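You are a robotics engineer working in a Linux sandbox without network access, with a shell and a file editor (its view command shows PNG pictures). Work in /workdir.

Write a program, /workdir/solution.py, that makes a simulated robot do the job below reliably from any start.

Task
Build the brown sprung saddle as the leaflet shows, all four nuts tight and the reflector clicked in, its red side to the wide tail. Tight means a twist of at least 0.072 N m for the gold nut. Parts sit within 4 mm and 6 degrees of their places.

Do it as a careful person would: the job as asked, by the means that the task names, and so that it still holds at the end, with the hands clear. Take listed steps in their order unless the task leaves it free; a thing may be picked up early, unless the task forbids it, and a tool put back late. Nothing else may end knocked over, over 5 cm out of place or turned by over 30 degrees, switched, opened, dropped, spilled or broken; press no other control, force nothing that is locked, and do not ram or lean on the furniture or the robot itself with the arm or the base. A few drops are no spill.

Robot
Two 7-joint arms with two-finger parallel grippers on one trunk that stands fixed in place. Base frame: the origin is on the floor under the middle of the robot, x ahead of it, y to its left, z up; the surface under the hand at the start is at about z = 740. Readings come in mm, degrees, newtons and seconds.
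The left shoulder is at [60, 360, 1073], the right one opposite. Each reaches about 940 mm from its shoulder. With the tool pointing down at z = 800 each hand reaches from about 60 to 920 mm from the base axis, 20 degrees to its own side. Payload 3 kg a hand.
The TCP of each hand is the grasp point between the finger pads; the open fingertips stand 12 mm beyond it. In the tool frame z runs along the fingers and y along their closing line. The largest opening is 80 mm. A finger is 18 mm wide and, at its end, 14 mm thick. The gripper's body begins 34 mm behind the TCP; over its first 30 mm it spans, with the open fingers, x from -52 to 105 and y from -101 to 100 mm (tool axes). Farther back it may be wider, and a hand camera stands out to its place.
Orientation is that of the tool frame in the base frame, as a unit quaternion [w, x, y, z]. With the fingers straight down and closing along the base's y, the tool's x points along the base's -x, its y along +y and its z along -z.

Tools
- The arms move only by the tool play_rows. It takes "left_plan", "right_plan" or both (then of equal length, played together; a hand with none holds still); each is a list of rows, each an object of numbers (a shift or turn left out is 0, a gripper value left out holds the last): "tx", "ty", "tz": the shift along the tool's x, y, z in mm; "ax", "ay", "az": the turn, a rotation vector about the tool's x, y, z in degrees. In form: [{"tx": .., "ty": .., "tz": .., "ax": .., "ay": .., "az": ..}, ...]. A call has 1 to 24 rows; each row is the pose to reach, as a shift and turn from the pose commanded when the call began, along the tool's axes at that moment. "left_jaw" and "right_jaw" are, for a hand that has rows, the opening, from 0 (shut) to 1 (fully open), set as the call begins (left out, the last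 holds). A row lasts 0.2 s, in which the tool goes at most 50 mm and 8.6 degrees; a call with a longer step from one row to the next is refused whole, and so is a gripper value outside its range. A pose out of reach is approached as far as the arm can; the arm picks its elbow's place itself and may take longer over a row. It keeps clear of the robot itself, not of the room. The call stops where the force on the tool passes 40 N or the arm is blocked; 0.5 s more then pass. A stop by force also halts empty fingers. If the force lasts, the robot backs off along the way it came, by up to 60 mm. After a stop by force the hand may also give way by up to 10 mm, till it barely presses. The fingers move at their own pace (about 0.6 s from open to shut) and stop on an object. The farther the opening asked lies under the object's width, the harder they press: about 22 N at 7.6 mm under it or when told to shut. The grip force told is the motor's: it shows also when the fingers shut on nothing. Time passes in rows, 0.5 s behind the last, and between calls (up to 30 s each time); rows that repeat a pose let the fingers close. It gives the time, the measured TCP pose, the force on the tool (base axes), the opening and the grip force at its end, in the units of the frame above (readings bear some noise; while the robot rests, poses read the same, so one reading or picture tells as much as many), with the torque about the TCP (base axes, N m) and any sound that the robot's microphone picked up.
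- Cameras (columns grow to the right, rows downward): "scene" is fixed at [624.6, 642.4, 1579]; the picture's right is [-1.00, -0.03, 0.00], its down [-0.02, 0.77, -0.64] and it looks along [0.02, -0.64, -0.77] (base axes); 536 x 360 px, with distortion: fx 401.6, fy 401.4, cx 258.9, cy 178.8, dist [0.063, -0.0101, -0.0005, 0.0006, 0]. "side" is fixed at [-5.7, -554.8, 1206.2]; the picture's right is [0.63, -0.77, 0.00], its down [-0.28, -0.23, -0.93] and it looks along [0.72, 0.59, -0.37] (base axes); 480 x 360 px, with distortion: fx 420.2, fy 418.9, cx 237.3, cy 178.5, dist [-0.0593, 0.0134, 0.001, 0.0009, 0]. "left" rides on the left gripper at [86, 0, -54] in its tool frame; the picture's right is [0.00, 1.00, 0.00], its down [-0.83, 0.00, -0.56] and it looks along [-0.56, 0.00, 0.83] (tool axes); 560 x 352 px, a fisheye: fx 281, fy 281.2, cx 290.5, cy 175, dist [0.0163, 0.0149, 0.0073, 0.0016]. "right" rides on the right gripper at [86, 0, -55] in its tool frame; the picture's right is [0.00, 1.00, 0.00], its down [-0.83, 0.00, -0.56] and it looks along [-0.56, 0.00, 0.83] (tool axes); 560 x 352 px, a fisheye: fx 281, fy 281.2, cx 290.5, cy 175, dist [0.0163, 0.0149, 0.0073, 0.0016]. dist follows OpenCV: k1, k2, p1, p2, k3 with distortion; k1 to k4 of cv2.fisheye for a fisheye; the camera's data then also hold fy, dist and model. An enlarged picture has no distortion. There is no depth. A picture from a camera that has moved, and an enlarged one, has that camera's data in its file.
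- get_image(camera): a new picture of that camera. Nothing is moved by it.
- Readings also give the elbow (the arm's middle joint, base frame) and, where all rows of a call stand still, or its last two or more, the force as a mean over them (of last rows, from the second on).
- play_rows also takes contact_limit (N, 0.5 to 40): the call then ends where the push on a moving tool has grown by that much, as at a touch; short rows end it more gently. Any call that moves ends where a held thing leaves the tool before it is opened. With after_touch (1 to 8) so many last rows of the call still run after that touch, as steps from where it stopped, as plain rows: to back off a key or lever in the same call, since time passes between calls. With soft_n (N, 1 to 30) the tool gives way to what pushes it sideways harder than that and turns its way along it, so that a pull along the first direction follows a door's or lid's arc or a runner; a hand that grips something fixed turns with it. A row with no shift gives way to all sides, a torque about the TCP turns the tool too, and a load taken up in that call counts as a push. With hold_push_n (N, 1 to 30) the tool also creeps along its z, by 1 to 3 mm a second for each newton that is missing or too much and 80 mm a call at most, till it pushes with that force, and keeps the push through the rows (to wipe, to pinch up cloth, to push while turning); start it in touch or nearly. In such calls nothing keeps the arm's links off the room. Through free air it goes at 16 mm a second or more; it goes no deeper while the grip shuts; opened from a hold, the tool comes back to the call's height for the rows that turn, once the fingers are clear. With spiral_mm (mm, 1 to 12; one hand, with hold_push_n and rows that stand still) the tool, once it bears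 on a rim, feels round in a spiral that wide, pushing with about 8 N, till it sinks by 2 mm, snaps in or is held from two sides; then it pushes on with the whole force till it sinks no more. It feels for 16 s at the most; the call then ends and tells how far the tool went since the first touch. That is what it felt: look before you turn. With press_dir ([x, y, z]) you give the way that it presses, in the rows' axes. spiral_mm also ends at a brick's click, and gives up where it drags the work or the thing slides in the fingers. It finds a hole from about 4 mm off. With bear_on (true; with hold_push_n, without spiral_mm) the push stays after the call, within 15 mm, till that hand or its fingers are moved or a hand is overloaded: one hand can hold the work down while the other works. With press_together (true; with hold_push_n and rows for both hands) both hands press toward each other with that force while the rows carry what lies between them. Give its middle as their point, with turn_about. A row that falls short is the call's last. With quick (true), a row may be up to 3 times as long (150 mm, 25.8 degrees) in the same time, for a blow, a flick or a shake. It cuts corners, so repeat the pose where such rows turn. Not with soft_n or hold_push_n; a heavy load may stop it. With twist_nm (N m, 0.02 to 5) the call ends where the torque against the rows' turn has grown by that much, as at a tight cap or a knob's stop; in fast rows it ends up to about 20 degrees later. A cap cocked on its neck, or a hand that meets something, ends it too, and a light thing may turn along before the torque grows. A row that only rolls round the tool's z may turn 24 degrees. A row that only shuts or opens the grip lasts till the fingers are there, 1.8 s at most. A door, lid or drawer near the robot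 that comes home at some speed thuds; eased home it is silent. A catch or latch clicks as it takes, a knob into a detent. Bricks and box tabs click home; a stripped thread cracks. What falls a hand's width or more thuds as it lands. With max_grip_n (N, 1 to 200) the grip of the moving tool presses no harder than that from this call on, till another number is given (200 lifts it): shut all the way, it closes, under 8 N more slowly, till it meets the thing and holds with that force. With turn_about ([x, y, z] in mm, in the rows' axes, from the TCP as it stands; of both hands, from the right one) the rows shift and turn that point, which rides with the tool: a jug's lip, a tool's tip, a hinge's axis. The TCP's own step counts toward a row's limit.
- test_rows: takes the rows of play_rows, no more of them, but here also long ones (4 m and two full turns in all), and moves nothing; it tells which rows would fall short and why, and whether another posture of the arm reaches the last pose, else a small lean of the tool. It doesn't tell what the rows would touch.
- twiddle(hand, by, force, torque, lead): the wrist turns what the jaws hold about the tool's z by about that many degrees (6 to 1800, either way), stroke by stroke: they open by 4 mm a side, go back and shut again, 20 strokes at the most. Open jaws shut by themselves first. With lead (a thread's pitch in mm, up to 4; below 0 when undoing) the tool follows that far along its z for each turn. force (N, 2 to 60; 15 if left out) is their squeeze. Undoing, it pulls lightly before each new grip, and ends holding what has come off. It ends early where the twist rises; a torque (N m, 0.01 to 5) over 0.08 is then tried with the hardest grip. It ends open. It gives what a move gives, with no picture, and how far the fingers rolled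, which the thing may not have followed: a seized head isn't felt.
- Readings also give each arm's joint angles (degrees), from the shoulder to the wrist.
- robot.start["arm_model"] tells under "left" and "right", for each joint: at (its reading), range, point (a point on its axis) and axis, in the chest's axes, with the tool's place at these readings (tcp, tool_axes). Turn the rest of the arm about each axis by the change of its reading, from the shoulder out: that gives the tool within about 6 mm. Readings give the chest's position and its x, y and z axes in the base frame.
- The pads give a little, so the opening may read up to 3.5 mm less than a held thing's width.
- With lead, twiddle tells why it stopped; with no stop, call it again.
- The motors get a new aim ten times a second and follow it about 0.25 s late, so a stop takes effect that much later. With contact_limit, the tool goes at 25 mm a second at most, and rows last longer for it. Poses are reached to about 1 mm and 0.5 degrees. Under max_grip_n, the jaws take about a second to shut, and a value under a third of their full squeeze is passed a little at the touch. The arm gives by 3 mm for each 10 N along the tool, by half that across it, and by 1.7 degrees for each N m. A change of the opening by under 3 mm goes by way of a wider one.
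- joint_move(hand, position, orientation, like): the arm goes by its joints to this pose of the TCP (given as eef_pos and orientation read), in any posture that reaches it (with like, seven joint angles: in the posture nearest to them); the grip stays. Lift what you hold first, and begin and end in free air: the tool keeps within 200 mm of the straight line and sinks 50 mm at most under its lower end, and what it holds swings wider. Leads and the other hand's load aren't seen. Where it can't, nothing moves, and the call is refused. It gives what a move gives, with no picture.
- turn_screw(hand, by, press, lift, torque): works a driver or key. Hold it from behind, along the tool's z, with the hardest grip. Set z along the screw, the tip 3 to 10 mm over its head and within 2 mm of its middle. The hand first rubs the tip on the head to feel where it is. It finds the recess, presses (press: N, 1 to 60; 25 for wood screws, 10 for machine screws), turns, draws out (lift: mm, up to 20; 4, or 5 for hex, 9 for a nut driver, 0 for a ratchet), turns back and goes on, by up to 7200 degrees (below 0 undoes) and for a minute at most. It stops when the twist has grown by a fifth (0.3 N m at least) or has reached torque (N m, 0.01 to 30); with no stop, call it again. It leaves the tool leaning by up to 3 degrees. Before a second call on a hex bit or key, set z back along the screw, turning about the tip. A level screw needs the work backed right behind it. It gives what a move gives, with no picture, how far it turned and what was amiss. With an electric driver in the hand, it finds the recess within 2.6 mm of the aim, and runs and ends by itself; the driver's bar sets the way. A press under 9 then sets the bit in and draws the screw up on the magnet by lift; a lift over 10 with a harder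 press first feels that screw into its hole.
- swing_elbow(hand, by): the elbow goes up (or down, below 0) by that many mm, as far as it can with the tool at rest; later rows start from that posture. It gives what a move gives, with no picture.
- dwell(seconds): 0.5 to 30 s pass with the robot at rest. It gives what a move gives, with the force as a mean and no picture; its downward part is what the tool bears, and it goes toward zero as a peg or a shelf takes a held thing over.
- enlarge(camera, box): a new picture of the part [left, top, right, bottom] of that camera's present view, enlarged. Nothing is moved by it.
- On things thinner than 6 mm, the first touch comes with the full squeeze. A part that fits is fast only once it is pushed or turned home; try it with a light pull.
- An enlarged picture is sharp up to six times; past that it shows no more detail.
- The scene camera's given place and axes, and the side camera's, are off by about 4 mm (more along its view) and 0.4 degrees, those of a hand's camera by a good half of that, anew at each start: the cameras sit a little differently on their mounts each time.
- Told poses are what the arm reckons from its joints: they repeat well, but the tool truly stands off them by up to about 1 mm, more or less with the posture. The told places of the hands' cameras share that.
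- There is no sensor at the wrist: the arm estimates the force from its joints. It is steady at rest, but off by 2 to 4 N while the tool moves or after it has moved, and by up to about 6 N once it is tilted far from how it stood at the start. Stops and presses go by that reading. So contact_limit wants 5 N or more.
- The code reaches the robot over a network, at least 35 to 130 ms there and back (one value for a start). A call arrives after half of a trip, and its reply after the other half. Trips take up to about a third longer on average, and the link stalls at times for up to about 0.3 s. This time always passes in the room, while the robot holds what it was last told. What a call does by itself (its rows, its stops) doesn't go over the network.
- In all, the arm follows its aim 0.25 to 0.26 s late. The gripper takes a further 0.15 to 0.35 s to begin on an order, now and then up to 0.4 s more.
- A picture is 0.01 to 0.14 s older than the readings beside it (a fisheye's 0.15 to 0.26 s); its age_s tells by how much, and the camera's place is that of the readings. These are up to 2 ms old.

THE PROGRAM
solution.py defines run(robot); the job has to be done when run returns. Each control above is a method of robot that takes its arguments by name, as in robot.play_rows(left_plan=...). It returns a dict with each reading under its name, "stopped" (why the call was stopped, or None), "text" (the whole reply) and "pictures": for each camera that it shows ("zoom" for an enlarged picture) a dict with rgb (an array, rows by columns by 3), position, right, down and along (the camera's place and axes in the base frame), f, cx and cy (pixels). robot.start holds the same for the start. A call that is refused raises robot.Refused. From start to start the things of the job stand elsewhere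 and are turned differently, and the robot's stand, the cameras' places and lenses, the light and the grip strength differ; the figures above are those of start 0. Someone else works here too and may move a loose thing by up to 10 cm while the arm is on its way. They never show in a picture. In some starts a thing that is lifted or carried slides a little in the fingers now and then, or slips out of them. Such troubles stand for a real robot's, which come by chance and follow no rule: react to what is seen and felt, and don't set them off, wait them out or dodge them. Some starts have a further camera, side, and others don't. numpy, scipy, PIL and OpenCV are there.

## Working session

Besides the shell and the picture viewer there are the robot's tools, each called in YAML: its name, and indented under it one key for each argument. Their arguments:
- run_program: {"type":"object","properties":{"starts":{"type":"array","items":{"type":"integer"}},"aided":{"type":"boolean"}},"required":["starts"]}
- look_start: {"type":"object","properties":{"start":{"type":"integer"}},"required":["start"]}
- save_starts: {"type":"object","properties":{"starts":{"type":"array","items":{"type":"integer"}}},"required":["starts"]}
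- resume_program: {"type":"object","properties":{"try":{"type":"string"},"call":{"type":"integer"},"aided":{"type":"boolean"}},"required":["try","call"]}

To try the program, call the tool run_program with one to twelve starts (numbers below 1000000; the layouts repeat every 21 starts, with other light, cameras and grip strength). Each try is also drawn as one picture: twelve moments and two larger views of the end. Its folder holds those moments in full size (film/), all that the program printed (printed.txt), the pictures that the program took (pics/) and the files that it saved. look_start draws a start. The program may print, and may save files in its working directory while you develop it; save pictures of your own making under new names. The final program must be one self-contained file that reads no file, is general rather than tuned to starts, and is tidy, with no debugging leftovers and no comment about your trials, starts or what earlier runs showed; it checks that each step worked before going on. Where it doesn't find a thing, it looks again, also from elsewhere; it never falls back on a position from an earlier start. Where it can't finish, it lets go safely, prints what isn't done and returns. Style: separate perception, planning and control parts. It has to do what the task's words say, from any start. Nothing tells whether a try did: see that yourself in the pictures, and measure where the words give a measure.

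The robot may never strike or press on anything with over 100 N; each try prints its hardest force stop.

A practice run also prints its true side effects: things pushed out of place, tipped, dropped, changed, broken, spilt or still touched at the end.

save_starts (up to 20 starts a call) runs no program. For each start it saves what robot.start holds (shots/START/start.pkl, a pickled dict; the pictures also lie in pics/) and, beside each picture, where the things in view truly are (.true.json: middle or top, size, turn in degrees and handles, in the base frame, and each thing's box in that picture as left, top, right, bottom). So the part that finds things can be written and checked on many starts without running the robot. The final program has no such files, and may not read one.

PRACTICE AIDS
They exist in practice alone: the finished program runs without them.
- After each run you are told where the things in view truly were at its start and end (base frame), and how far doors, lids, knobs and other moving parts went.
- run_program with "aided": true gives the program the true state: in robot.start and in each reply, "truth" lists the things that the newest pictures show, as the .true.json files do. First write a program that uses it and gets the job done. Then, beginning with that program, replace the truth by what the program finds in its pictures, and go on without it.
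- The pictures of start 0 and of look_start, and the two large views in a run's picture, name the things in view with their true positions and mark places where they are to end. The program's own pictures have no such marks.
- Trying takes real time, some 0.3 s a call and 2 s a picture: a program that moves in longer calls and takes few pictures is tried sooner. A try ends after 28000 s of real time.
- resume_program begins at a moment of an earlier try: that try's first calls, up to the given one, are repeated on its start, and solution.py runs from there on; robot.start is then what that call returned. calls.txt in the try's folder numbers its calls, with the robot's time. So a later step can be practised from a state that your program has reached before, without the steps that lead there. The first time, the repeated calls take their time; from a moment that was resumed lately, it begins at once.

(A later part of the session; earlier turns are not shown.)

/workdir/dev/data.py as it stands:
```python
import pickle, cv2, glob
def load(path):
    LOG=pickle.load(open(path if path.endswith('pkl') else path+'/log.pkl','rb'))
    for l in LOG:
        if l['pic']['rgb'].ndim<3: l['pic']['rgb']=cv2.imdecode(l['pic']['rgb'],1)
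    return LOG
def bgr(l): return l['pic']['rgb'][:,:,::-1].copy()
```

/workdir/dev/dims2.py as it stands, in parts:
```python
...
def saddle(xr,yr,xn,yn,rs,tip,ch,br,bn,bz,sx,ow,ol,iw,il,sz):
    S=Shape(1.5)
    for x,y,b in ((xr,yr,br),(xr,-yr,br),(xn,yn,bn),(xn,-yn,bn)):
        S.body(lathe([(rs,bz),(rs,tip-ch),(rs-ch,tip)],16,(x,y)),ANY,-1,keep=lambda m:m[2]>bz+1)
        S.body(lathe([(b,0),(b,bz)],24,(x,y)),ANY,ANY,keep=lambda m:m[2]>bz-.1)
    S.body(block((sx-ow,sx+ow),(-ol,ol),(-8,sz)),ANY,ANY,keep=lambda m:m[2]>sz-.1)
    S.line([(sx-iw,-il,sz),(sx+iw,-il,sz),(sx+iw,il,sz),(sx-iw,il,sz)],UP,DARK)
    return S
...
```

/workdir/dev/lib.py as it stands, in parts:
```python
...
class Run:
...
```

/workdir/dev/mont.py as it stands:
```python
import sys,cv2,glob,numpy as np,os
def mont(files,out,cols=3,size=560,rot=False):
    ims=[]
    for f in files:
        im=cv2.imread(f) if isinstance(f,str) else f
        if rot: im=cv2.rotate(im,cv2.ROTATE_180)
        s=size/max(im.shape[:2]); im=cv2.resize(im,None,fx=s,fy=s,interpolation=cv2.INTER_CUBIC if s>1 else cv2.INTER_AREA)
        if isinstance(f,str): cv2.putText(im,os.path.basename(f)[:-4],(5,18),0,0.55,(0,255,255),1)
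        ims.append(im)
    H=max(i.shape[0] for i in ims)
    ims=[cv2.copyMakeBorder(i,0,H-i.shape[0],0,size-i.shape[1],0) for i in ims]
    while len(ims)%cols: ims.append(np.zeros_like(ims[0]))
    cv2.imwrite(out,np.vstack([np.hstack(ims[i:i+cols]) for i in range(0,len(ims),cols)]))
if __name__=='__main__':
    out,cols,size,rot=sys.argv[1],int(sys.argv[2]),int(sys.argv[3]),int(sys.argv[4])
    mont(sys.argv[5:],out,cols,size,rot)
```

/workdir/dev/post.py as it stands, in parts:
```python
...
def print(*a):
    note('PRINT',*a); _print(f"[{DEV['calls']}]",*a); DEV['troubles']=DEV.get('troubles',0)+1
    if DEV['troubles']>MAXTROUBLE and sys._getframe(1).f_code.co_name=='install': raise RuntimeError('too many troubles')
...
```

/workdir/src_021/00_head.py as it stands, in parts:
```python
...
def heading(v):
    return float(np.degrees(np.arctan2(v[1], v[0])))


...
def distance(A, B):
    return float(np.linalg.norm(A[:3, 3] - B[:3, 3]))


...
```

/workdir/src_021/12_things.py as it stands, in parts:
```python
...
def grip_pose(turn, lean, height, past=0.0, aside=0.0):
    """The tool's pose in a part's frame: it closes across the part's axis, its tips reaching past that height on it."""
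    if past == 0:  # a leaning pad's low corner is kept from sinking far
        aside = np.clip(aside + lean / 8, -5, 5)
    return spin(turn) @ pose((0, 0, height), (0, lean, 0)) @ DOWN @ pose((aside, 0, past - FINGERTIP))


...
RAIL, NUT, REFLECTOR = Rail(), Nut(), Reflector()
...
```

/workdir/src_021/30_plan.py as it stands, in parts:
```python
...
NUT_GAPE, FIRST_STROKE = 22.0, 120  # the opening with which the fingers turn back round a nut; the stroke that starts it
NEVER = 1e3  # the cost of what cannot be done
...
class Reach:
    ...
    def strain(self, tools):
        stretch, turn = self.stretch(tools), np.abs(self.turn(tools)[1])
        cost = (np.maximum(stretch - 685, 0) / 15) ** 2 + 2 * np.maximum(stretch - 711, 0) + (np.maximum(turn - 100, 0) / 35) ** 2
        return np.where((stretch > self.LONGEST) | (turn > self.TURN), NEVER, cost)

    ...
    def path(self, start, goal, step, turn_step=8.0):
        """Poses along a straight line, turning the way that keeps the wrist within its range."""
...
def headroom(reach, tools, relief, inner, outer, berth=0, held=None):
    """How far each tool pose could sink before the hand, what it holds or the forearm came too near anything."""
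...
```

```bash
cd /workdir && tail -40 runs/021_start4/dev.txt; cat runs/021_start4/printed.txt | tail; cat dev/post.py | head -150
```

```text
[730 1276s]    jaws 12.2 grip 35.9 F [-1.9, 3.2, 1.5] off [ 0.  -0.6 -0.1]
[731 1279s]     reply ['stopped in row 8 (right hand): the torque grew by the amount asked; the commanded pose is now the measured one']  {'twist_nm': 0.2}
[731 1279s]    screw 60 step 7.5 got 54 T 0.02 F [-1.8, -0.9, 3.2] w 12.2 off [0. 0. 0.]
[733 1282s] #186 plan_strokes/tighten 0s nut z 62.91 NONE
[733 1282s] PRINT nut: no hand can turn it
[733 1282s] #187 plan_strokes/tighten 0s nut z 62.91 NONE
[733 1282s] PRINT nut: no hand can turn it
[733 1282s] #188 plan_strokes/tighten 0s nut z 62.91 NONE
[733 1282s] PRINT nut: no hand can turn it
[733 1282s] #189 plan_strokes/tighten 0s nut z 62.91 NONE
[733 1282s] PRINT nut: no hand can turn it
[733 1282s] #190 plan_strokes/tighten 0s nut z 62.91 NONE
[733 1282s] PRINT nut: no hand can turn it
[733 1282s] Traceback (most recent call last):
  File "solution.py", line 1715, in install
    self.tighten(part)
    ~~~~~~~~~~~~^^^^^^
  File "solution.py", line 1925, in tighten
    raise Trouble("no hand can turn it")
<run_path>.Trouble: no hand can turn it

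During handling of the above exception, another exception occurred:

Traceback (most recent call last):
  File "solution.py", line 2125, in run
    try: _run(Spy(robot))
         ~~~~^^^^^^^^^^^^
  File "solution.py", line 1980, in run
    while steps and builder.install(*steps[0]):
                    ~~~~~~~~~~~~~~~^^^^^^^^^^^
  File "solution.py", line 2107, in install
    return _install(self,kind,seat)
  File "solution.py", line 1718, in install
    print(f"{kind.name}: {trouble}")
    ~~~~~^^^^^^^^^^^^^^^^^^^^^^^^^^^
  File "solution.py", line 2035, in print
    if DEV['troubles']>MAXTROUBLE and sys._getframe(1).f_code.co_name=='install': raise RuntimeError('too many troubles')
                                                                                  ^^^^^^^^^^^^^^^^^^^^^^^^^^^^^^^^^^^^^^^
RuntimeError: too many troubles

    return _install(self,kind,seat)
  File "solution.py", line 1718, in install
    print(f"{kind.name}: {trouble}")
    ~~~~~^^^^^^^^^^^^^^^^^^^^^^^^^^^
  File "solution.py", line 2035, in print
    if DEV['troubles']>MAXTROUBLE and sys._getframe(1).f_code.co_name=='install': raise RuntimeError('too many troubles')
                                                                                  ^^^^^^^^^^^^^^^^^^^^^^^^^^^^^^^^^^^^^^^
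RuntimeError: too many troubles

calls 733 time 1282.5
import pickle,time,sys,traceback,base64,zlib
np.set_printoptions(precision=1,suppress=True,linewidth=200)
DEV=dict(calls=0,t=0.,truth=[],log=[],moves=[],text=[],depth=0,checks={})
NAMES={'wide coil spring':WIDE_SPRING,'slim coil spring':SLIM_SPRING,'large spring cap':LARGE_CAP,'small spring cap':SMALL_CAP,'rail frame':RAIL,'gold nut':NUT,'tail reflector':REFLECTOR}
def note(*a): DEV['text'].append(f"[{DEV['calls']} {DEV['t']:.0f}s] "+' '.join(map(str,a)))
_print=print
def print(*a):
    note('PRINT',*a); _print(f"[{DEV['calls']}]",*a); DEV['troubles']=DEV.get('troubles',0)+1
    if DEV['troubles']>MAXTROUBLE and sys._getframe(1).f_code.co_name=='install': raise RuntimeError('too many troubles')
MAXTROUBLE=5
_hs=hand_shape
def hand_shape(o):
    s=_hs(o); _HANDS[id(s)]=o; return s
class Spy:
    def __init__(s,r): s._r=r; s.start=r.start; s.Refused=r.Refused
    def __getattr__(s,name):
        def call(**kw):
            r=getattr(s._r,name)(**kw)
            if DEV['calls']>1500: raise RuntimeError('too many calls')
            DEV['calls']+=1; DEV['t']=r.get('time',DEV['t'])
            if r.get('truth') and name in('enlarge','get_image'): DEV['truth']=r['truth']
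            extra=[l for l in r['text'].split('\n') if not l.startswith(('stops so far','left_','right_','chest','time')) and 'joints allow a turn' not in l] if name=='play_rows' else []
            if r.get('stopped') or extra: note('    reply',[e[:150] for e in extra],r.get('stopped') if r.get('stopped') not in extra else '',{k:v for k,v in kw.items() if 'plan' not in k})
            DEV['moves'].append((DEV['calls'],name,{k:(v[-1],len(v)) if 'plan' in k else v for k,v in kw.items()},{k:v for k,v in r.items() if k not in('pictures','text','truth')}))
            return r
        return call
def vs_truth(kind,at):
    T=[t for t in DEV['truth'] if NAMES.get(t['name']) is kind]
    if not T: return ''
    c=at[:3,3]+(at[:3,:3]@[-2.5,0,6] if kind is RAIL else 0); t=min(T,key=lambda t:np.linalg.norm(c-t['centre']))
    y=f" dyaw {wrapped(heading(at[:3,0])-t['yaw']-90,60 if kind is NUT else 360):.0f}" if kind in(RAIL,NUT,REFLECTOR) else ''
    return f" err {c-t['centre']} truetilt {t['tilt']}{y}"
def show(p,T=np.eye(4)): return f"{p.kind.name} {(T@p.at)[:3,3]} tilt {angle((T@p.at)[:3,2],UP):.0f} sup {p.support:.2f}{vs_truth(p.kind,T@p.at)}"
def tool_text(arm,T): return f"{arm.name} lean {angle(T[:3,2],-UP):.0f} turn {sum(arm.reach.turn(T)):.0f} str {arm.reach.stretch(T):.0f}"
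def spy(name,say):
    f=globals()[name]
    def g(*a,**k):
        if DEV['depth']: return f(*a,**k)
        args=freeze(a); DEV['depth']+=1; t0=time.process_time()
        try: r=f(*a,**k)
        finally: DEV['depth']-=1
        DEV['log'].append(dict(f=name,by=sys._getframe(1).f_code.co_name,call=DEV['calls'],args=args,out=freeze(r),truth=DEV['truth']))
        note(f"#{len(DEV['log'])-1} {name}/{DEV['log'][-1]['by']} {time.process_time()-t0:.0f}s",say(r,*a)); return r
    globals()[name]=g
def saddle_text(r,sc,*a):
    t=[t for t in DEV['truth'] if t['name']=='brown saddle']
    return f"moved {(r.at-sc.saddle)[:3,3]} {rotvec(r.at@inverse(sc.saddle))[2]:.1f} sup {r.support:.2f} n {len(r.weights)}"+(f" err {r.at[:3,3]-t[0]['centre']-[0,0,5]} yaw {rotvec(r.at)[2]:.1f}/{t[0]['yaw']+90}" if t else '')
spy('find_saddle',lambda r,*a:None if r is None else f"{r[:3,3]} {rotvec(r)}")
spy('find_leaflet',lambda r,*a:None if r is None else f"{r[:3,3]} {rotvec(r)}")
spy('find_mount',lambda r,*a:f"{(r.at-MOUNT)[:3,3]} sup {r.support:.2f}")
spy('spot_parts',lambda r,*a:''.join('\n        '+show(p) for p in r))
spy('polished',lambda r,p,*a:show(r)+f" moved {(r.at-p.at)[:3,3]}")
spy('fit_part',lambda r,k,g,*a:show(r)+f" moved {(r.at-g)[:3,3]}")
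spy('fit_saddle',saddle_text)
spy('fit_held',lambda r,h,*a:f"moved {(r.at-h.at)[:3,3]} axis {rotvec(swing(h.at[:3,2],r.at[:3,2]))} "+show(r,DEV['arm'].at))
spy('plan_pick',lambda r,arms,sc,p,*a:f"{p.at[:3,3]} "+('NONE' if r is None else f"cost {r.cost:.1f} {tool_text(r.arm,r.tool)} griplean {angle(r.grip[:3,2],-UP):.0f} skew {twist_between(r.tool,r.at@r.grip):.0f} spare {r.spare is not None}"))
spy('plan_strokes',lambda r,arms,sc,n,*a:f"nut z {n.at[2,3]:.2f} "+('NONE' if r is None else f"sweep {r.sweep} cost {r.cost:.1f} {tool_text(r.arm,sc.saddle@n.at@r.grip)}"))
if 'plan_drag' in globals(): spy('plan_drag',lambda r,*a:'NONE' if r is None else f"{tool_text(r.arm,r.tool)} open {r.opening} hooked {r.hooked} slopes {np.degrees(np.arcsin(r.tool[2,:2]))} by {r.shift} cost {r.cost:.1f}")
def after(cls,name,say):
    f=getattr(cls,name)
    def g(self,*a,**k):
        r=f(self,*a,**k); s=say(r,self,*a)
        if s: note('  ',s)
        return r
    setattr(cls,name,g)
_look=Arm.look
def look(self,*a,**k):
    DEV['arm']=self; aim=self.aim; v=_look(self,*a,**k); tool=v.frame@inverse(self.mount)
    DEV['moves'].append((DEV['calls'],'look',self.name,dict(aim=aim,tool=tool,at=self.at))); return v
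Arm.look=look
def last(arm,key): return [m for m in DEV['moves'] if m[1]=='play_rows'][-1][3][arm.name+'_'+key]
after(Arm,'ease',lambda r,s,goal,*a:f"ease {r} short {(s.at-goal)[:3,3]} F {last(s,'contact_force')} w {s.width}")
after(Arm,'set_jaws',lambda r,s,o:f"jaws {s.width} grip {last(s,'grip_force')} F {last(s,'contact_force')} off {(s.at-s.aim)[:3,3]}" if o==0 else '')
after(Arm,'screw',lambda r,s,ax,by,step,*a:f"screw {by} step {step} got {r:.0f} T {last(s,'torque')[2]} F {last(s,'contact_force')} w {s.width} off {(s.at-s.aim)[:3,3]}" if by>0 or r!=by else '')
after(Arm,'unwind',lambda r,s:f'UNWOUND {s.joints} off {(s.at-s.reach.parking)[:3,3]}')
_install=Builder.install
def install(self,kind,seat):
    DEV['checks'][DEV['calls']]=freeze(dict(scene=self.scene,arms=self.arms,shunned=self.shunned,surveys=self.surveys))
    note('=========',kind.name,seat[:3,3])
    if STOP_AT is not None and KINDS.index(kind)>=STOP_AT: return False
    return _install(self,kind,seat)
Builder.install=install
STOP_AT=None; RESUME=None; EXTRA=None
_find=Builder.find_work
def find_work(self):
    if RESUME is None: return _find(self)
    S=thaw(pickle.loads(zlib.decompress(base64.b64decode(RESUME))))
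    for arm,old in zip(self.arms,S.pop('arms')): vars(arm).update(vars(old))
    vars(self).update(S)
    if EXTRA: EXTRA(self)
Builder.find_work=find_work
_run=run
def run(robot):
    if RESUME is not None:
        DEV['calls']=RESUME_CALL
        pics={n:robot.get_image(camera=n)['pictures'][n] for n in('left','right')}; DEV['calls']+=2
        robot.start['pictures']=pics; robot.start['arm_model']={n:{'point':[[60,y,0]]} for n,y in(('left',360),('right',-360))}
        robot.start.setdefault('chest position',[0,0,1073.])
    try: _run(Spy(robot))
    except Exception: note(traceback.format_exc()); _print(traceback.format_exc()[-700:])
    finally:
        open('dev.txt','w').write('\n'.join(DEV['text'])+'\n')
        pickle.dump(dict(log=DEV['log'],moves=DEV['moves'],pics=PICS,checks=DEV['checks']),open('log.pkl','wb'))
        _print('calls',DEV['calls'],'time',DEV['t'])
```

```bash
cd /workdir && cat dev/lib.py dev/show.py dev/build.py dev/frozen.py; ls dev
```

```text
import glob,sys,os
sys.path.insert(0,os.path.dirname(__file__))
for _f in sorted(glob.glob('/workdir/src/*.py')): exec(compile(open(_f).read(),_f,'exec'))
from mont import mont
from data import load
np.set_printoptions(precision=2,suppress=True,linewidth=170)
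def told(pic): return pose(pic['position'],np.c_[pic['right'],pic['down'],pic['along']])
def overlay(view,items,screens=(),scale=1):
    im=cv2.resize(view.rgb[:,:,::-1],None,fx=scale,fy=scale,interpolation=cv2.INTER_CUBIC)
    for shape,at in items:
        P,_,_,K=shape.contour(carry(inverse(at),view.eye))
        if not len(P): continue
        P=carry(at,P); s=view.sees(P,screens)
        for (u,v),k in zip((view.pixels(P[s])+.5)*scale-.5,K[s]):
            cv2.circle(im,(int(u*16),int(v*16)),14,[(0,255,0),(255,0,255),(0,255,255),(255,255,0),(0,0,255),(0,0,255)][k],-1,cv2.LINE_AA,4)
    return im
NAMES={'wide coil spring':WIDE_SPRING,'slim coil spring':SLIM_SPRING,'large spring cap':LARGE_CAP,'small spring cap':SMALL_CAP,'rail frame':RAIL,'gold nut':NUT,'tail reflector':REFLECTOR}
def judge(p,T,c=np.zeros(3)):
    at=p.at[:3,3]+(p.at[:3,:3]@[-2.5,0,6] if p.kind is RAIL else 0)
    T=[t for t in T if t['name'] in NAMES]
    t=min(T,key=lambda t:np.linalg.norm(at-t['centre'])); e=at-t['centre']; tilt=angle(p.at[:3,2],UP)
    if p.kind.look==SHINY: tilt=min(tilt,180-tilt)
    ok='FALSE' if np.linalg.norm(e)>15 else 'KIND' if NAMES[t['name']] is not p.kind else 'POSE' if np.linalg.norm(e)>3.5 or abs(tilt-(min(t['tilt'],180-t['tilt']) if p.kind.look==SHINY else t['tilt']))>8 else 'ok'
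    y=''
    if p.kind in (RAIL,REFLECTOR,NUT) and ok!='FALSE' and tilt<45:
        y=wrapped(heading(p.at[:3,0])-t['yaw']-90,60 if p.kind is NUT else 360); ok=ok if abs(y)<8 else 'YAW'; y=f'dyaw {y:.1f}'
    return ok,t,f"{ok:5s} {p.kind.name:11s} sup {p.support:.2f} sc {getattr(p,'score',0):.2f} at {(p.at[:3,3]-c).round()} "+('' if ok=='FALSE' else f"err {e.round(1)} tilt {tilt:.0f}/{t['tilt']} {y}")
import pickle
exec(open('/workdir/dev/frozen.py').read())
class Run:
    def __init__(s,d):
        d=f'/workdir/runs/{d}' if os.path.isdir(f'/workdir/runs/{d}') else glob.glob(f'/workdir/runs/{d}*')[0]
        vars(s).update(pickle.load(open(d+'/log.pkl','rb')))
    def __getitem__(s,k): return thaw(s.log[k],s.pics)
import sys; sys.path.insert(0,'dev')
from lib import *
R=Run(sys.argv[1]); ims=[]
for k in map(int,sys.argv[2:]):
    e=R[k]; f=e['f']
    if f=='fit_saddle':
        sc,V=e['args'][:2]
        for v in V: ims.append(overlay(v,[(STUDS_SHAPE,e['out'].at)],sc.screens()))
    elif f=='fit_held':
        for v in e['args'][1]: ims.append(overlay(v,[(e['out'].kind.shape,e['out'].at)]))
    elif f=='fit_part':
        for v in e['args'][2]: ims.append(overlay(v,[(e['out'].kind.shape,e['out'].at)],e['args'][3]))
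    elif f=='polished':
        for v in e['args'][1]: ims.append(overlay(v,[(e['out'].kind.shape,e['out'].at)],e['args'][2]))
    elif f=='spot_parts':
        for v in e['args'][1]: ims.append(overlay(v,[(p.kind.shape,p.at) for p in e['out']]))
n=len(ims); cols=min(n,4) if n>4 else min(n,2) if n==4 else n
mont(ims,'/tmp/a.png',cols,int(os.environ.get('SZ',480 if n>4 else 640)))
"""build.py [dev] [stop=N] [resume=RUNDIR:CALL] [extra=FILE]"""
import sys,glob,pickle,base64,zlib
opt=dict((a.split('=')+[''])[:2] for a in sys.argv[1:])
s=''.join(open(f).read() for f in sorted(glob.glob('/workdir/src/*.py')))
if opt:
    s+='\n\n'+open('/workdir/dev/frozen.py').read()+open('/workdir/dev/post.py').read()
    if 'stop' in opt: s+=f"STOP_AT={opt['stop']}\n"
    if 'max' in opt: s+=f"MAXTROUBLE={opt['max']}\n"
    if 'resume' in opt:
        d,c=opt['resume'].split(':'); S=pickle.load(open(d+'/log.pkl','rb'))['checks'][int(c)]
        s+=f"RESUME={base64.b64encode(zlib.compress(pickle.dumps(S)))!r}\nRESUME_CALL={c}\n"
    if 'extra' in opt: s+=open(opt['extra']).read()
compile(s,'solution.py','exec')
open('/workdir/solution.py','w').write(s); print(len(s.split('\n')),'lines')
PICS={}
def _shapes():
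    d={n:globals()[n] for n in ('SHELL','RIM','STUDS_SHAPE','WORK_BOARD','LEAFLET')}
    for k in KINDS: d[k.name+'.shape']=k.shape; d[k.name+'.bulk']=k.bulk
    return d
_HANDS={}
def freeze(o):
    if isinstance(o,(list,tuple)): return type(o)(freeze(x) for x in o)
    if isinstance(o,dict): return {k:freeze(v) for k,v in o.items()}
    if isinstance(o,Kind): return {'@':'kind','name':o.name}
    if isinstance(o,Shape):
        for n,s in _shapes().items():
            if s is o: return {'@':'shape','name':n}
        return {'@':'hand','opening':_HANDS.get(id(o),80)}
    if isinstance(o,View):
        p=o.picture
        if '#' not in p:
            p['#']=len(PICS); PICS[p['#']]=dict(p,rgb=cv2.imencode('.jpg',p['rgb'],[cv2.IMWRITE_JPEG_QUALITY,96,cv2.IMWRITE_JPEG_SAMPLING_FACTOR,0x111111])[1])
        return {'@':'view','frame':o.frame,'pic':p['#'],'screens':freeze(o.screens)}
    if isinstance(o,Scene): return {'@':'scene',**freeze({k:getattr(o,k) for k in('board','saddle','leaflet','loose','fitted')})}
    if isinstance(o,Arm): return {'@':'arm',**freeze({k:v for k,v in vars(o).items() if k not in('robot','camera')})}
    if type(o).__name__ in('Part','Fit','Pick','Strokes','Reach','Drag'): return {'@':'obj','cls':type(o).__name__,**freeze(vars(o))}
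    if isinstance(o,Relief): return None
    return o
def thaw(o,pics=None):
    if isinstance(o,(list,tuple)): return type(o)(thaw(x,pics) for x in o)
    if not isinstance(o,dict): return o
    t=o.get('@'); d={k:thaw(v,pics) for k,v in o.items() if k!='@'}
    if t is None: return d
    if t=='kind': return [k for k in KINDS if k.name==d['name']][0]
    if t=='shape': return _shapes()[d['name']]
    if t=='hand': return hand_shape(d['opening'])
    if t=='view':
        p=pics[d['pic']]
        if p['rgb'].ndim<3: p['rgb']=cv2.imdecode(p['rgb'],1)
        return View(d['frame'],p,d['screens'])
    if t=='scene':
        s=Scene(d['board'],d['leaflet']); vars(s).update(d); return s
    x=object.__new__(Arm if t=='arm' else globals()[d.pop('cls')]); vars(x).update(d); return x
base.py
build.py
chk.py
collect.py
cover.py
data.py
dims.py
dims2.py
dragdbg.py
dragtest.py
dragtest2.py
explore.py
explore2.py
fing.py
fix.py
frozen.py
hard.py
helpers.py
leaf.py
leaflets.pkl
lib.py
mech.py
mech2.py
mech3.py
mech4.py
mech5.py
mont.py
par.sh
plantest.py
post.py
reflsets.pkl
reflsets.py
refltest.py
show.py
spotall.py
spr.py
sub.py
t2.py
t_yellow.py
tri.py
tri1.py
```

```bash
cd /workdir && grep -n "=========" runs/021_start4/dev.txt | tail -3; awk '/=========.* nut/{n++} n>=3' runs/021_start4/dev.txt | grep -v "jaws\|screw\|reply" | head -70
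```

```text
233:[311 614s] ========= nut [-60. -55.  63.]
296:[405 785s] ========= nut [58. 33. 63.]
400:[566 1029s] ========= nut [ 58. -33.  63.]
[405 785s] ========= nut [58. 33. 63.]
[405 785s] #141 plan_pick/likeliest 0s [ 700.8 -344.8  762.7] NONE
[405 785s] #142 plan_pick/likeliest 0s [844.8 352.3 744.5] NONE
[405 785s] #143 plan_pick/likeliest 0s [ 699.6 -289.8  768.5] cost 1.0 right lean 1 turn 61 str 564 griplean 0 skew 0 spare False
[409 790s] #144 fit_part/refit 0s nut [ 700.1 -290.2  768.6] tilt 0 sup 0.74 err [ 0.1 -0.2  0.6] truetilt 0 dyaw 0 moved [ 0.5 -0.5  0.1]
[409 790s] #145 spot_parts/inspect 1s 
        nut [ 700.1 -290.2  768.6] tilt 0 sup 0.74 err [ 0.1 -0.2  0.6] truetilt 0 dyaw 0
[409 790s] #146 polished/inspect 1s nut [ 700.1 -290.2  768.6] tilt 0 sup 0.74 err [ 0.1 -0.2  0.6] truetilt 0 dyaw 0 moved [ 0. -0.  0.]
[409 790s] #147 plan_pick/choose 0s [ 700.1 -290.2  768.6] cost 0.9 right lean 0 turn 60 str 564 griplean 0 skew 0 spare False
[411 795s] #148 fit_part/pick_up 0s nut [ 699.9 -290.4  768.6] tilt 0 sup 0.75 err [-0.1 -0.4  0.6] truetilt 0 dyaw 0 moved [-0.3 -0.2  0. ]
[413 798s]    ease True short [-0.6 -0.1 -0.3] F [-1.8, 0.3, 2.7] w 24.6
[419 807s] #149 fit_held/line_up 0s moved [ 0.9 -0.  -1. ] axis [0.1 0.3 0. ] nut [769.7 -73.2 921.5] tilt 0 sup 0.79 err [-0.3 -2.2  1.5] truetilt 0 dyaw -0
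[419 807s] #150 fit_saddle/line_up 0s moved [ 1.3 -0.2 -0.4] -0.1 sup 0.89 n 51 err [ 1.1 -0.  -0.7] yaw -0.6/-1.0
[421 810s]    ease False short [ 0.6 -0.5  7.3] F [-1.6, 1.0, 1.3] w 12.2
[422 812s]    ease False short [ 0.4 -0.4  7.3] F [-0.5, -1.2, 2.3] w 12.2
[423 813s]    ease True short [-0.6 -0.5  0.3] F [-0.4, 0.0, 0.8] w 12.2
[428 818s] #151 fit_held/line_up 0s moved [ 1.2 -0.  -0.1] axis [0.  0.5 0. ] nut [721.2 -64.8 919.8] tilt 0 sup 0.79 err [-0.8 -1.8  0.8] truetilt 0 dyaw -0
[428 818s] #152 fit_saddle/line_up 0s moved [-0.1 -0.1  0.8] -0.0 sup 0.87 n 56 err [-0.  -0.1  0. ] yaw -0.6/-1.0
[430 821s]    ease False short [-0.1 -0.1  5.7] F [0.2, -0.3, 0.7] w 12.2
[434 828s] #153 plan_strokes/tighten 0s nut z 70.18 sweep 120 cost 3.6 right lean 0 turn 80 str 659
[438 835s] #154 fit_part/tighten 0s nut [746.7 -67.4 900.2] tilt 0 sup 0.71 err [-0.3 -0.4  0.2] truetilt 0 dyaw -0 moved [ 0.3  0.4 -0.1]
[440 838s]    ease True short [-0.  -0.5  0.3] F [-1.1, 0.2, 0.9] w 24.1
[459 873s] #155 plan_strokes/tighten 0s nut z 67.68 sweep 60 cost 5.5 right lean 0 turn 80 str 660
[463 880s] #156 fit_part/tighten 0s nut [746.7 -67.2 897.6] tilt 0 sup 0.65 err [-0.3 -0.2  0.6] truetilt 0 dyaw 1 moved [ 0.   0.2 -0.2]
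[465 883s]    ease True short [ 0.1 -0.7 -0.4] F [-0.9, -1.0, 0.4] w 24.4
[484 911s] #157 plan_strokes/tighten 0s nut z 66.43 sweep 60 cost 5.4 right lean 0 turn 80 str 660
[488 916s] #158 fit_part/tighten 0s nut [746.8 -67.2 896.5] tilt 0 sup 0.71 err [-0.2 -0.2  0.5] truetilt 0 dyaw 0 moved [ 0.1 -0.   0. ]
[490 919s]    ease True short [ 0.2 -0.8 -0.7] F [-1.7, -0.4, 1.2] w 24.1
[509 947s] #159 plan_strokes/tighten 0s nut z 65.18 sweep 60 cost 5.4 right lean 0 turn 79 str 660
[513 952s] #160 fit_part/tighten 0s nut [747.2 -67.2 895. ] tilt 0 sup 0.70 err [ 0.2 -0.2 -0. ] truetilt 0 dyaw 0 moved [ 0.4 -0.  -0.2]
[515 955s]    ease True short [ 0.1 -0.4  0. ] F [-0.4, 0.5, 2.0] w 24.4
[534 983s] #161 plan_strokes/tighten 0s nut z 63.93 sweep 60 cost 5.4 right lean 0 turn 79 str 660
[538 988s] #162 fit_part/tighten 0s nut [747.3 -67.7 894.3] tilt 0 sup 0.72 err [ 0.3 -0.7  0.3] truetilt 0 dyaw 0 moved [ 0.1 -0.4  0.3]
[540 991s]    ease True short [-0.8 -0.6  0.2] F [-2.1, 0.9, 0.0] w 24.4
[556 1017s] #163 plan_strokes/tighten 0s nut z 62.99 sweep 60 cost 4.0 right lean 0 turn 48 str 660
[560 1021s] #164 fit_part/tighten 0s nut [747.4 -67.2 893. ] tilt 0 sup 0.67 err [-0.6 -0.2  0. ] truetilt 0 dyaw 0 moved [ 0.1  0.5 -0. ]
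[562 1024s]    ease True short [-0.1 -0.1 -0.5] F [-2.3, -0.1, 1.7] w 24.4
[566 1029s] ========= nut [ 58. -33.  63.]
[566 1029s] #165 plan_pick/likeliest 0s [ 700.8 -344.8  762.7] NONE
[566 1029s] #166 plan_pick/likeliest 0s [844.8 352.3 744.5] NONE
[570 1035s] #167 fit_part/refit 0s nut [ 701.2 -345.4  763. ] tilt 160 sup 0.35 err [ 1.2 -0.4 -5. ] truetilt 0 dyaw 27 moved [ 0.4 -0.6  0.3]
[570 1035s] #168 spot_parts/inspect 1s 
        nut [ 700.3 -345.   768.3] tilt 0 sup 0.70 err [ 0.3 -0.   0.3] truetilt 0 dyaw 0
[570 1035s] #169 polished/inspect 1s nut [ 700.3 -345.   768.3] tilt 0 sup 0.70 err [ 0.3 -0.   0.3] truetilt 0 dyaw 0 moved [-0. -0. -0.]
[570 1035s] #170 plan_pick/choose 0s [ 700.3 -345.   768.3] cost 1.2 right lean 0 turn 17 str 560 griplean 0 skew 0 spare False
[572 1039s] #171 fit_part/pick_up 0s nut [ 699.9 -345.5  768.3] tilt 0 sup 0.76 err [-0.1 -0.5  0.3] truetilt 0 dyaw 0 moved [-0.4 -0.4  0. ]
[574 1042s]    ease True short [0.1 0.2 0.1] F [-1.2, 1.2, -0.1] w 25.2
[580 1051s] #172 fit_held/line_up 0s moved [ 0.9 -0.1 -0.7] axis [0.1 0.  0. ] nut [ 733.3 -112.3  920.9] tilt 0 sup 0.79 err [-0.7 -1.3  0.9] truetilt 1 dyaw -0
[580 1051s] #173 fit_saddle/line_up 0s moved [ 0.   0.1 -0.1] 0.0 sup 0.92 n 52 err [ 0.1 -0.4 -0.1] yaw -0.6/-1.0
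[582 1054s]    ease False short [-0.3 -0.6  5.5] F [-3.8, -0.4, 2.4] w 12.2
[586 1062s] #174 plan_strokes/tighten 0s nut z 70.18 sweep 60 cost 4.3 right lean 0 turn 29 str 637
[590 1069s] #175 fit_part/tighten 0s nut [ 746.7 -133.2  900.4] tilt 0 sup 0.68 err [-0.3 -1.2  0.4] truetilt 0 dyaw -1 moved [-0.  -0.2  0.3]
[592 1071s]    ease True short [ 0.2  0.2 -0.4] F [0.7, 1.6, 1.8] w 23.8
[611 1100s] #176 plan_strokes/tighten 0s nut z 68.93 sweep 60 cost 4.2 right lean 0 turn 29 str 636
[615 1104s] #177 fit_part/tighten 0s nut [ 747.9 -132.9  898.6] tilt 0 sup 0.68 err [-0.1  0.1 -0.4] truetilt 0 dyaw -0 moved [ 1.2  0.3 -0.3]
[617 1107s]    ease True short [-0.3 -0.8 -0.5] F [-2.3, 0.8, 2.5] w 23.5
[636 1135s] #178 plan_strokes/tighten 0s nut z 67.68 sweep 60 cost 4.2 right lean 0 turn 29 str 638
[640 1140s] #179 fit_part/tighten 0s nut [ 748.6 -133.1  897.9] tilt 0 sup 0.69 err [-0.4 -0.1  0.9] truetilt 0 dyaw -0 moved [ 0.7 -0.1  0.3]
[642 1143s]    ease True short [ 0.3 -0.6 -0.5] F [-2.0, -0.2, 0.1] w 24.4
[661 1174s] #180 plan_strokes/tighten 0s nut z 66.43 sweep 60 cost 4.2 right lean 0 turn 29 str 638
[665 1179s] #181 fit_part/tighten 0s nut [ 749.1 -133.2  896.5] tilt 0 sup 0.68 err [ 0.1 -0.2  0.5] truetilt 0 dyaw 0 moved [ 0.6 -0.2  0.2]
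[667 1182s]    ease True short [-0.3 -0.4 -0.1] F [-2.4, 0.6, 1.2] w 23.8
[686 1211s] #182 plan_strokes/tighten 0s nut z 65.18 sweep 60 cost 5.4 right lean 0 turn 28 str 639
[690 1216s] #183 fit_part/tighten 0s nut [ 750.1 -133.   894.8] tilt 0 sup 0.68 err [ 0.1 -0.  -0.2] truetilt 0 dyaw -0 moved [ 0.9  0.2 -0.3]
[692 1218s]    ease True short [ 0.  -0.6 -0.1] F [-1.2, -0.9, 0.9] w 23.5
[711 1247s] #184 plan_strokes/tighten 0s nut z 63.93 sweep 60 cost 5.4 right lean 0 turn 28 str 639
[715 1252s] #185 fit_part/tighten 0s nut [ 750.  -133.5  893.8] tilt 0 sup 0.71 err [-0.  -0.5 -0.2] truetilt 0 dyaw -0 moved [-0.1 -0.4 -0.1]
[717 1255s]    ease True short [ 0.1 -0.1 -0.4] F [-2.1, 0.7, 0.7] w 24.1
[733 1282s] #186 plan_strokes/tighten 0s nut z 62.91 NONE
[733 1282s] PRINT nut: no hand can turn it
```

```bash
cd /workdir && cat > /tmp/t.py <<'E'
import sys; sys.path.insert(0,'dev')
from lib import *
R=Run('021_start4')
for k in (182,184,186):
    e=R[k]; arms,scene,nut,shunned=e['args']
    nut=[p for p in scene.fitted if p.kind is NUT and distance(p.at,nut.at)<1][0]
    print(k,nut.at[:3,3],heading(nut.at[:3,0]),len(shunned))
    turns, relief = np.arange(0, -360, -5), scene.relief(nut)
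    arm=arms[1]
    for lean in (0,7,-7):
      for height in (-1.5,0):
        g=np.array([grip_pose(t,lean,height) for t in turns]); tools=scene.saddle@nut.at@g
        h=headroom(arm.reach,tools,relief,14,NUT_GAPE); s=arm.reach.strain(tools)
        print(lean,height,' '.join('  X' if ss>=NEVER else f'{x:3.0f}' for x,ss in zip(h[::2],s[::2])))
E
python3 /tmp/t.py
```

```text
182 [ 58.   -33.    65.18] -91.13759970211282 0
0 -1.5   X   X   X   X   X   X   X   4   4   4   4   4   4   4   4   4   4  -1  -6  -4  -4  -4  -5  -3   2   4   4   4   4   4   4   4   4   4   4  -1
0 0   X   X   X   X   X   X   X   5   5   5   5   5   5   5   5   5   5   1  -4  -2  -2  -2  -4  -1   3   5   5   5   5   5   5   5   5   5   5   1
7 -1.5   X   X   X   X   X   X   X   3   3   3   3   3   3   3   3   3   3   1  -6  -5  -4  -4  -4  -2   2   3   3   3   3   3   3   3   3   3   3  -1
7 0   X   X   X   X   X   X   X   4   4   5   4   4   4   4   4   4   5   3  -5  -3  -2  -2  -2  -1   3   4   4   5   4   4   4   5   5   4   4   0
-7 -1.5   X   X   X   X   X   X   2   3   3   3   3   3   3   3   3   3   3  -1  -4  -4  -4  -5  -6  -4   1   3   3   3   3   3   3   3   3   3   3   X
-7 0   X   X   X   X   X   X   3   4   4   5   4   4   4   5   5   4   4   0  -3  -2  -3  -3  -4  -2   2   4   4   5   4   4   4   4   4   4   5   X
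184 [ 58.   -33.    63.93] -91.81888569000192 0
0 -1.5   X   X   X   X   X   X   0   3   3   3   3   3   3   3   3   3   3  -1  -7  -5  -5  -5  -6  -4   0   3   3   3   3   3   3   3   3   3   3   X
0 0   X   X   X   X   X   X   2   4   4   4   4   4   4   4   4   4   4   0  -5  -4  -3  -4  -4  -2   2   4   4   4   4   4   4   4   4   4   4   X
7 -1.5   X   X   X   X   X   X   0   2   2   2   2   2   2   2   2   2   2  -0  -7  -6  -5  -5  -5  -3   1   2   2   2   2   2   2   2   2   2   2  -2
7 0   X   X   X   X   X   X   2   3   3   3   3   3   3   3   3   3   3   1  -6  -5  -3  -3  -4  -2   2   3   3   3   3   3   3   3   3   3   3  -1
-7 -1.5   X   X   X   X   X   X   1   2   2   2   2   2   2   2   2   2   2  -2  -6  -5  -5  -6  -7  -4   0   2   2   2   2   2   2   2   2   2   2   X
-7 0   X   X   X   X   X   X   2   3   3   3   3   3   3   3   3   3   3  -1  -4  -3  -4  -5  -6  -2   2   3   3   3   3   3   3   3   3   3   3   X
186 [ 58.   -33.    62.91] -25.620494777712388 0
0 -1.5   2   2   2   2   2   2   X   X   X   X   X   X   X   0   2   2   2   2   2   2   2   2   2   2  -7  -7  -7  -6  -7  -7  -3   0   2   2   2   2
0 0   3   3   3   3   3   3   X   X   X   X   X   X   X   2   3   3   3   3   3   3   3   3   3   3  -6  -6  -5  -4  -6  -6  -1   2   3   3   3   3
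7 -1.5   1   1   1   1   1   1   X   X   X   X   X   X   X  -0   1   1   1   1   1   1   1   1   1   1  -6  -8  -7  -6  -6  -6  -3   1   1   1   1   1
7 0   2   2   2   2   2   2   X   X   X   X   X   X   X   1   2   2   2   2   2   2   2   2   2   2  -4  -6  -5  -5  -4  -5  -1   2   2   2   2   2
-7 -1.5   1   1   1   1   1   1   X   X   X   X   X   X   X   1   1   1   1   1   1   1   1   1   1   1  -7  -6  -6  -6  -8  -7  -3  -0   1   1   1   1
-7 0   2   2   2   2   2   2   X   X   X   X   X   X   X   2   2   2   2   2   2   2   2   2   2   2  -5  -4  -4  -5  -6  -6  -1   1   2   2   2   2
```

```bash
cd /workdir && awk '/=========.* reflector/{n++} n>=1' runs/021_start11/dev.txt | cut -c1-230 | head -90
```

```text
[864 1568s] ========= reflector [-108.    0.   20.]
[864 1568s] #197 plan_pick/likeliest 0s [1004.7  437.5  769.4] NONE
[864 1568s] #198 plan_pick/likeliest 2s [ 873.7 -170.1  772.1] cost 12.8 right lean 20 turn 157 str 697 griplean 20 skew 14 spare True
[864 1568s] #199 plan_pick/likeliest 0s [923.9 434.  765.7] cost 7.2 left lean 33 turn -127 str 700 griplean 10 skew 0 spare False
[869 1580s] #200 fit_part/refit 0s reflector [ 872.6 -170.1  771.5] tilt 1 sup 0.67 err [ 0.6 -0.1 -0.5] truetilt 0 dyaw -1 moved [-1.1 -0.1 -0.5]
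[869 1580s] #201 spot_parts/inspect 3s 
        reflector [ 872.6 -170.1  771.5] tilt 1 sup 0.67 err [ 0.6 -0.1 -0.5] truetilt 0 dyaw -1
        reflector [ 900.6 -150.3  747.8] tilt 1 sup 0.26 err [ 28.6  19.7 -24.2] truetilt 0 dyaw -1
[869 1580s] #202 polished/inspect 1s reflector [ 872.6 -170.1  771.5] tilt 1 sup 0.67 err [ 0.6 -0.1 -0.5] truetilt 0 dyaw -1 moved [-0. -0.  0.]
[869 1580s] #203 plan_pick/choose 2s [ 872.6 -170.1  771.5] cost 11.5 right lean 19 turn 158 str 698 griplean 20 skew 14 spare True
[872 1593s] #204 fit_part/pick_up 0s reflector [ 872.1 -169.6  771.7] tilt 1 sup 0.61 err [ 0.1  0.4 -0.3] truetilt 0 dyaw -1 moved [-0.5  0.5  0.2]
[874 1597s]    ease True short [ 0.6 -0.9 -0.6] F [-1.6, 1.3, 1.3] w 71.0
[875 1598s]    jaws 56.9 grip 24.7 F [-2.6, 0.3, 2.1] off [ 0.6 -1.   0.3]
[876 1599s] PRINT reflector: the fingers did not close on it as they should
[877 1601s] #205 plan_pick/likeliest 0s [1004.7  437.5  769.4] NONE
[877 1601s] #206 plan_pick/likeliest 0s [923.9 434.  765.7] cost 8.7 left lean 33 turn -127 str 700 griplean 10 skew 0 spare False
[877 1601s] #207 plan_pick/likeliest 0s [ 900.6 -150.3  747.8] NONE
[877 1601s] #208 plan_pick/likeliest 2s [ 872.6 -170.1  771.5] cost 14.1 right lean 21 turn -7 str 691 griplean 20 skew 8 spare True
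[882 1613s] #209 fit_part/refit 0s reflector [ 873.1 -170.2  771.4] tilt 1 sup 0.66 err [ 1.1 -0.2 -0.6] truetilt 0 dyaw -1 moved [ 0.5 -0.1 -0.1]
[882 1613s] #210 spot_parts/inspect 4s 
        reflector [ 873.1 -170.2  771.4] tilt 1 sup 0.66 err [ 1.1 -0.2 -0.6] truetilt 0 dyaw -1
[882 1613s] #211 polished/inspect 1s reflector [ 873.1 -170.2  771.4] tilt 1 sup 0.66 err [ 1.1 -0.2 -0.6] truetilt 0 dyaw -1 moved [-0.  0.  0.]
[882 1613s] #212 plan_pick/choose 2s [ 873.1 -170.2  771.4] cost 12.5 right lean 20 turn -6 str 692 griplean 20 skew 8 spare True
[884 1621s] #213 fit_part/pick_up 0s reflector [ 873.1 -170.2  771.7] tilt 1 sup 0.64 err [ 1.1 -0.2 -0.3] truetilt 0 dyaw -0 moved [ 0.1 -0.1  0.3]
[886 1624s]    ease True short [-0.2  0.1  0. ] F [-0.8, 1.0, 1.4] w 69.9
[887 1626s]    jaws 56.4 grip 25.1 F [-0.8, 0.5, 0.3] off [-0.3  0.2 -0.1]
[888 1627s] PRINT reflector: the fingers did not close on it as they should
[889 1629s] #214 plan_pick/likeliest 0s [1004.7  437.5  769.4] NONE
[889 1629s] #215 plan_pick/likeliest 0s [923.9 434.  765.7] cost 8.7 left lean 33 turn -127 str 700 griplean 10 skew 0 spare False
[889 1629s] #216 plan_pick/likeliest 0s [ 900.6 -150.3  747.8] NONE
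[889 1629s] #217 plan_pick/likeliest 2s [ 873.1 -170.2  771.4] cost 15.6 right lean 31 turn 80 str 706 griplean 30 skew 8 spare True
[893 1636s] #218 fit_part/refit 0s reflector [ 873.3 -169.9  771.1] tilt 1 sup 0.59 err [ 1.3  0.1 -0.9] truetilt 0 dyaw -1 moved [ 0.2  0.2 -0.3]
[893 1636s] #219 spot_parts/inspect 5s 
        reflector [ 894.8 -182.4  751.6] tilt 5 sup 0.35 err [ 22.8 -12.4 -20.4] truetilt 0 dyaw -3
        reflector [ 873.3 -169.9  771.1] tilt 1 sup 0.59 err [ 1.3  0.1 -0.9] truetilt 0 dyaw -1
[893 1636s] #220 polished/inspect 1s reflector [ 894.8 -182.4  751.6] tilt 5 sup 0.35 err [ 22.8 -12.4 -20.4] truetilt 0 dyaw -3 moved [0. 0. 0.]
[893 1636s] #221 polished/inspect 1s reflector [ 873.3 -169.9  771.1] tilt 1 sup 0.59 err [ 1.3  0.1 -0.9] truetilt 0 dyaw -1 moved [0. 0. 0.]
[893 1636s] #222 plan_pick/choose 2s [ 873.3 -169.9  771.1] cost 15.6 right lean 31 turn 80 str 706 griplean 30 skew 8 spare True
[895 1648s] #223 fit_part/pick_up 0s reflector [ 873.  -167.7  771.4] tilt 2 sup 0.00 err [ 1.   2.3 -0.6] truetilt 0 dyaw -0 moved [-0.3  2.2  0.3]
[895 1648s] PRINT reflector: it is no longer where it was
[895 1648s] #224 plan_pick/likeliest 0s [1004.7  437.5  769.4] NONE
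[895 1648s] #225 plan_pick/likeliest 0s [923.9 434.  765.7] cost 8.7 left lean 33 turn -127 str 700 griplean 10 skew 0 spare False
[895 1648s] #226 plan_pick/likeliest 0s [ 900.6 -150.3  747.8] NONE
[895 1648s] #227 plan_pick/likeliest 2s [ 873.3 -169.9  771.1] cost 16.1 right lean 17 turn 81 str 701 griplean 10 skew 15 spare True
[900 1661s] #228 fit_part/refit 0s reflector [924.  434.7 765.4] tilt 25 sup 0.01 err [ 52.  604.7  -6.6] truetilt 0 dyaw 62 moved [ 0.1  0.8 -0.3]
[900 1661s] #229 spot_parts/inspect 0s 
[900 1661s] #230 plan_pick/likeliest 0s [1004.7  437.5  769.4] NONE
[900 1661s] #231 plan_pick/likeliest 0s [ 900.6 -150.3  747.8] NONE
[900 1661s] #232 plan_pick/likeliest 2s [ 873.3 -169.9  771.1] cost 17.6 right lean 17 turn 81 str 701 griplean 10 skew 15 spare True
[905 1676s] #233 fit_part/refit 0s reflector [ 872.2 -168.9  771.8] tilt 1 sup 0.45 err [ 0.2  1.1 -0.2] truetilt 0 dyaw -0 moved [-1.1  1.   0.7]
[905 1676s] #234 spot_parts/inspect 21s 
        reflector [ 877.6 -185.5  776. ] tilt 6 sup 0.32 err [  5.6 -15.5   4. ] truetilt 0 dyaw -179
        reflector [ 873.2 -210.6  778.8] tilt 5 sup 0.25 err [  1.2 -40.6   6.8] truetilt 0 dyaw -173
        reflector [817.5 -54.6 855.7] tilt 10 sup 0.31 err [-54.5 115.4  83.7] truetilt 0 dyaw 107
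        reflector [ 872.2 -168.9  771.8] tilt 1 sup 0.45 err [ 0.2  1.1 -0.2] truetilt 0 dyaw -0
[905 1676s] #235 polished/inspect 1s reflector [ 877.4 -185.5  775.1] tilt 7 sup 0.32 err [  5.4 -15.5   3.1] truetilt 0 dyaw -179 moved [-0.3 -0.  -1. ]
[905 1676s] #236 polished/inspect 1s reflector [ 876.5 -211.5  780.3] tilt 6 sup 0.32 err [  4.5 -41.5   8.3] truetilt 0 dyaw -176 moved [ 3.3 -0.8  1.4]
[905 1676s] #237 polished/inspect 2s reflector [ 872.2 -168.9  771.8] tilt 1 sup 0.45 err [ 0.2  1.1 -0.2] truetilt 0 dyaw -0 moved [0. 0. 0.]
[905 1676s] #238 plan_pick/likeliest 0s [1004.7  437.5  769.4] NONE
[905 1676s] #239 plan_pick/likeliest 0s [ 900.6 -150.3  747.8] NONE
[905 1676s] #240 plan_pick/likeliest 1s [817.5 -54.6 855.7] cost 6.8 right lean 13 turn 100 str 691 griplean 0 skew 8 spare False
[909 1706s] #241 fit_part/refit 0s reflector [818.4 -53.1 855.8] tilt 11 sup 0.00 err [-53.6 116.9  83.8] truetilt 0 dyaw 106 moved [0.9 1.5 0.2]
[909 1706s] #242 spot_parts/inspect 2s 
[909 1706s] #243 plan_pick/likeliest 0s [1004.7  437.5  769.4] NONE
[909 1706s] #244 plan_pick/likeliest 0s [ 900.6 -150.3  747.8] NONE
[914 1721s] #245 fit_part/refit 0s reflector [1003.9  437.9  769.2] tilt 17 sup 0.04 err [131.9 607.9  -2.8] truetilt 0 dyaw 105 moved [-0.8  0.4 -0.1]
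[914 1721s] #246 spot_parts/inspect 7s 
[914 1721s] #247 plan_pick/likeliest 0s [ 900.6 -150.3  747.8] NONE
[919 1738s] #248 fit_part/refit 0s reflector [ 897.8 -150.9  745.4] tilt 0 sup 0.00 err [ 25.8  19.1 -26.6] truetilt 0 dyaw -0 moved [-2.7 -0.6 -2.5]
[919 1738s] #249 spot_parts/inspect 4s 
        reflector [ 873.  -169.4  771.7] tilt 1 sup 0.75 err [ 1.   0.6 -0.3] truetilt 0 dyaw -0
[919 1738s] #250 plan_pick/likeliest 3s [ 873.  -169.4  771.7] cost 15.5 right lean 31 turn 80 str 705 griplean 30 skew 8 spare True
[923 1750s] #251 fit_part/refit 0s reflector [ 872.8 -169.9  771.7] tilt 1 sup 0.68 err [ 0.8  0.1 -0.3] truetilt 0 dyaw -1 moved [-0.2 -0.5  0. ]
[923 1750s] #252 spot_parts/inspect 4s 
        reflector [ 872.8 -169.9  771.7] tilt 1 sup 0.70 err [ 0.8  0.1 -0.3] truetilt 0 dyaw -1
[923 1750s] #253 polished/inspect 1s reflector [ 872.8 -169.9  771.7] tilt 1 sup 0.70 err [ 0.8  0.1 -0.3] truetilt 0 dyaw -1 moved [0. 0. 0.]
[923 1750s] #254 plan_pick/choose 2s [ 872.8 -169.9  771.7] cost 15.5 right lean 31 turn 80 str 705 griplean 30 skew 8 spare True
[925 1760s] #255 fit_part/pick_up 0s reflector [ 872.6 -168.9  771.9] tilt 1 sup 0.00 err [ 0.6  1.1 -0.1] truetilt 0 dyaw -0 moved [-0.1  1.   0.2]
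[925 1760s] PRINT reflector: it is no longer where it was
[925 1760s] #256 plan_pick/likeliest 3s [ 872.8 -169.9  771.7] cost 18.3 right lean 19 turn 158 str 691 griplean 20 skew 14 spare True
[929 1769s] #257 fit_part/refit 0s reflector [ 872.6 -169.   772. ] tilt 2 sup 0.53 err [0.6 1.  0. ] truetilt 0 dyaw -0 moved [-0.2  0.9  0.3]
[929 1769s] #258 spot_parts/inspect 19s 
        reflector [ 877.8 -186.6  776.2] tilt 5 sup 0.33 err [  5.8 -16.6   4.2] truetilt 0 dyaw 179
        reflector [ 872.6 -169.   772. ] tilt 2 sup 0.53 err [0.6 1.  0. ] truetilt 0 dyaw -0
[929 1769s] #259 polished/inspect 1s reflector [ 877.9 -186.6  776.3] tilt 5 sup 0.33 err [  5.9 -16.6   4.3] truetilt 0 dyaw 179 moved [0.1 0.  0.1]
[929 1769s] #260 polished/inspect 1s reflector [ 872.6 -169.   772.1] tilt 2 sup 0.54 err [0.6 1.  0.1] truetilt 0 dyaw -0 moved [ 0. -0.  0.]
[929 1769s] #261 plan_pick/choose 3s [ 872.6 -169.   772.1] cost 15.2 right lean 22 turn 82 str 704 griplean 20 skew 8 spare True
[931 1797s] #262 fit_part/pick_up 0s reflector [ 872.5 -169.1  772.2] tilt 0 sup 0.31 err [0.5 0.9 0.2] truetilt 0 dyaw -0 moved [-0.1 -0.1  0.1]
[931 1797s] PRINT reflector: it is no longer where it was
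[931 1797s] Traceback (most recent call last):
```

```bash
cd /workdir && python3 dev/show.py 021_start11 204 223 255 262
```

```text
(no output)
```

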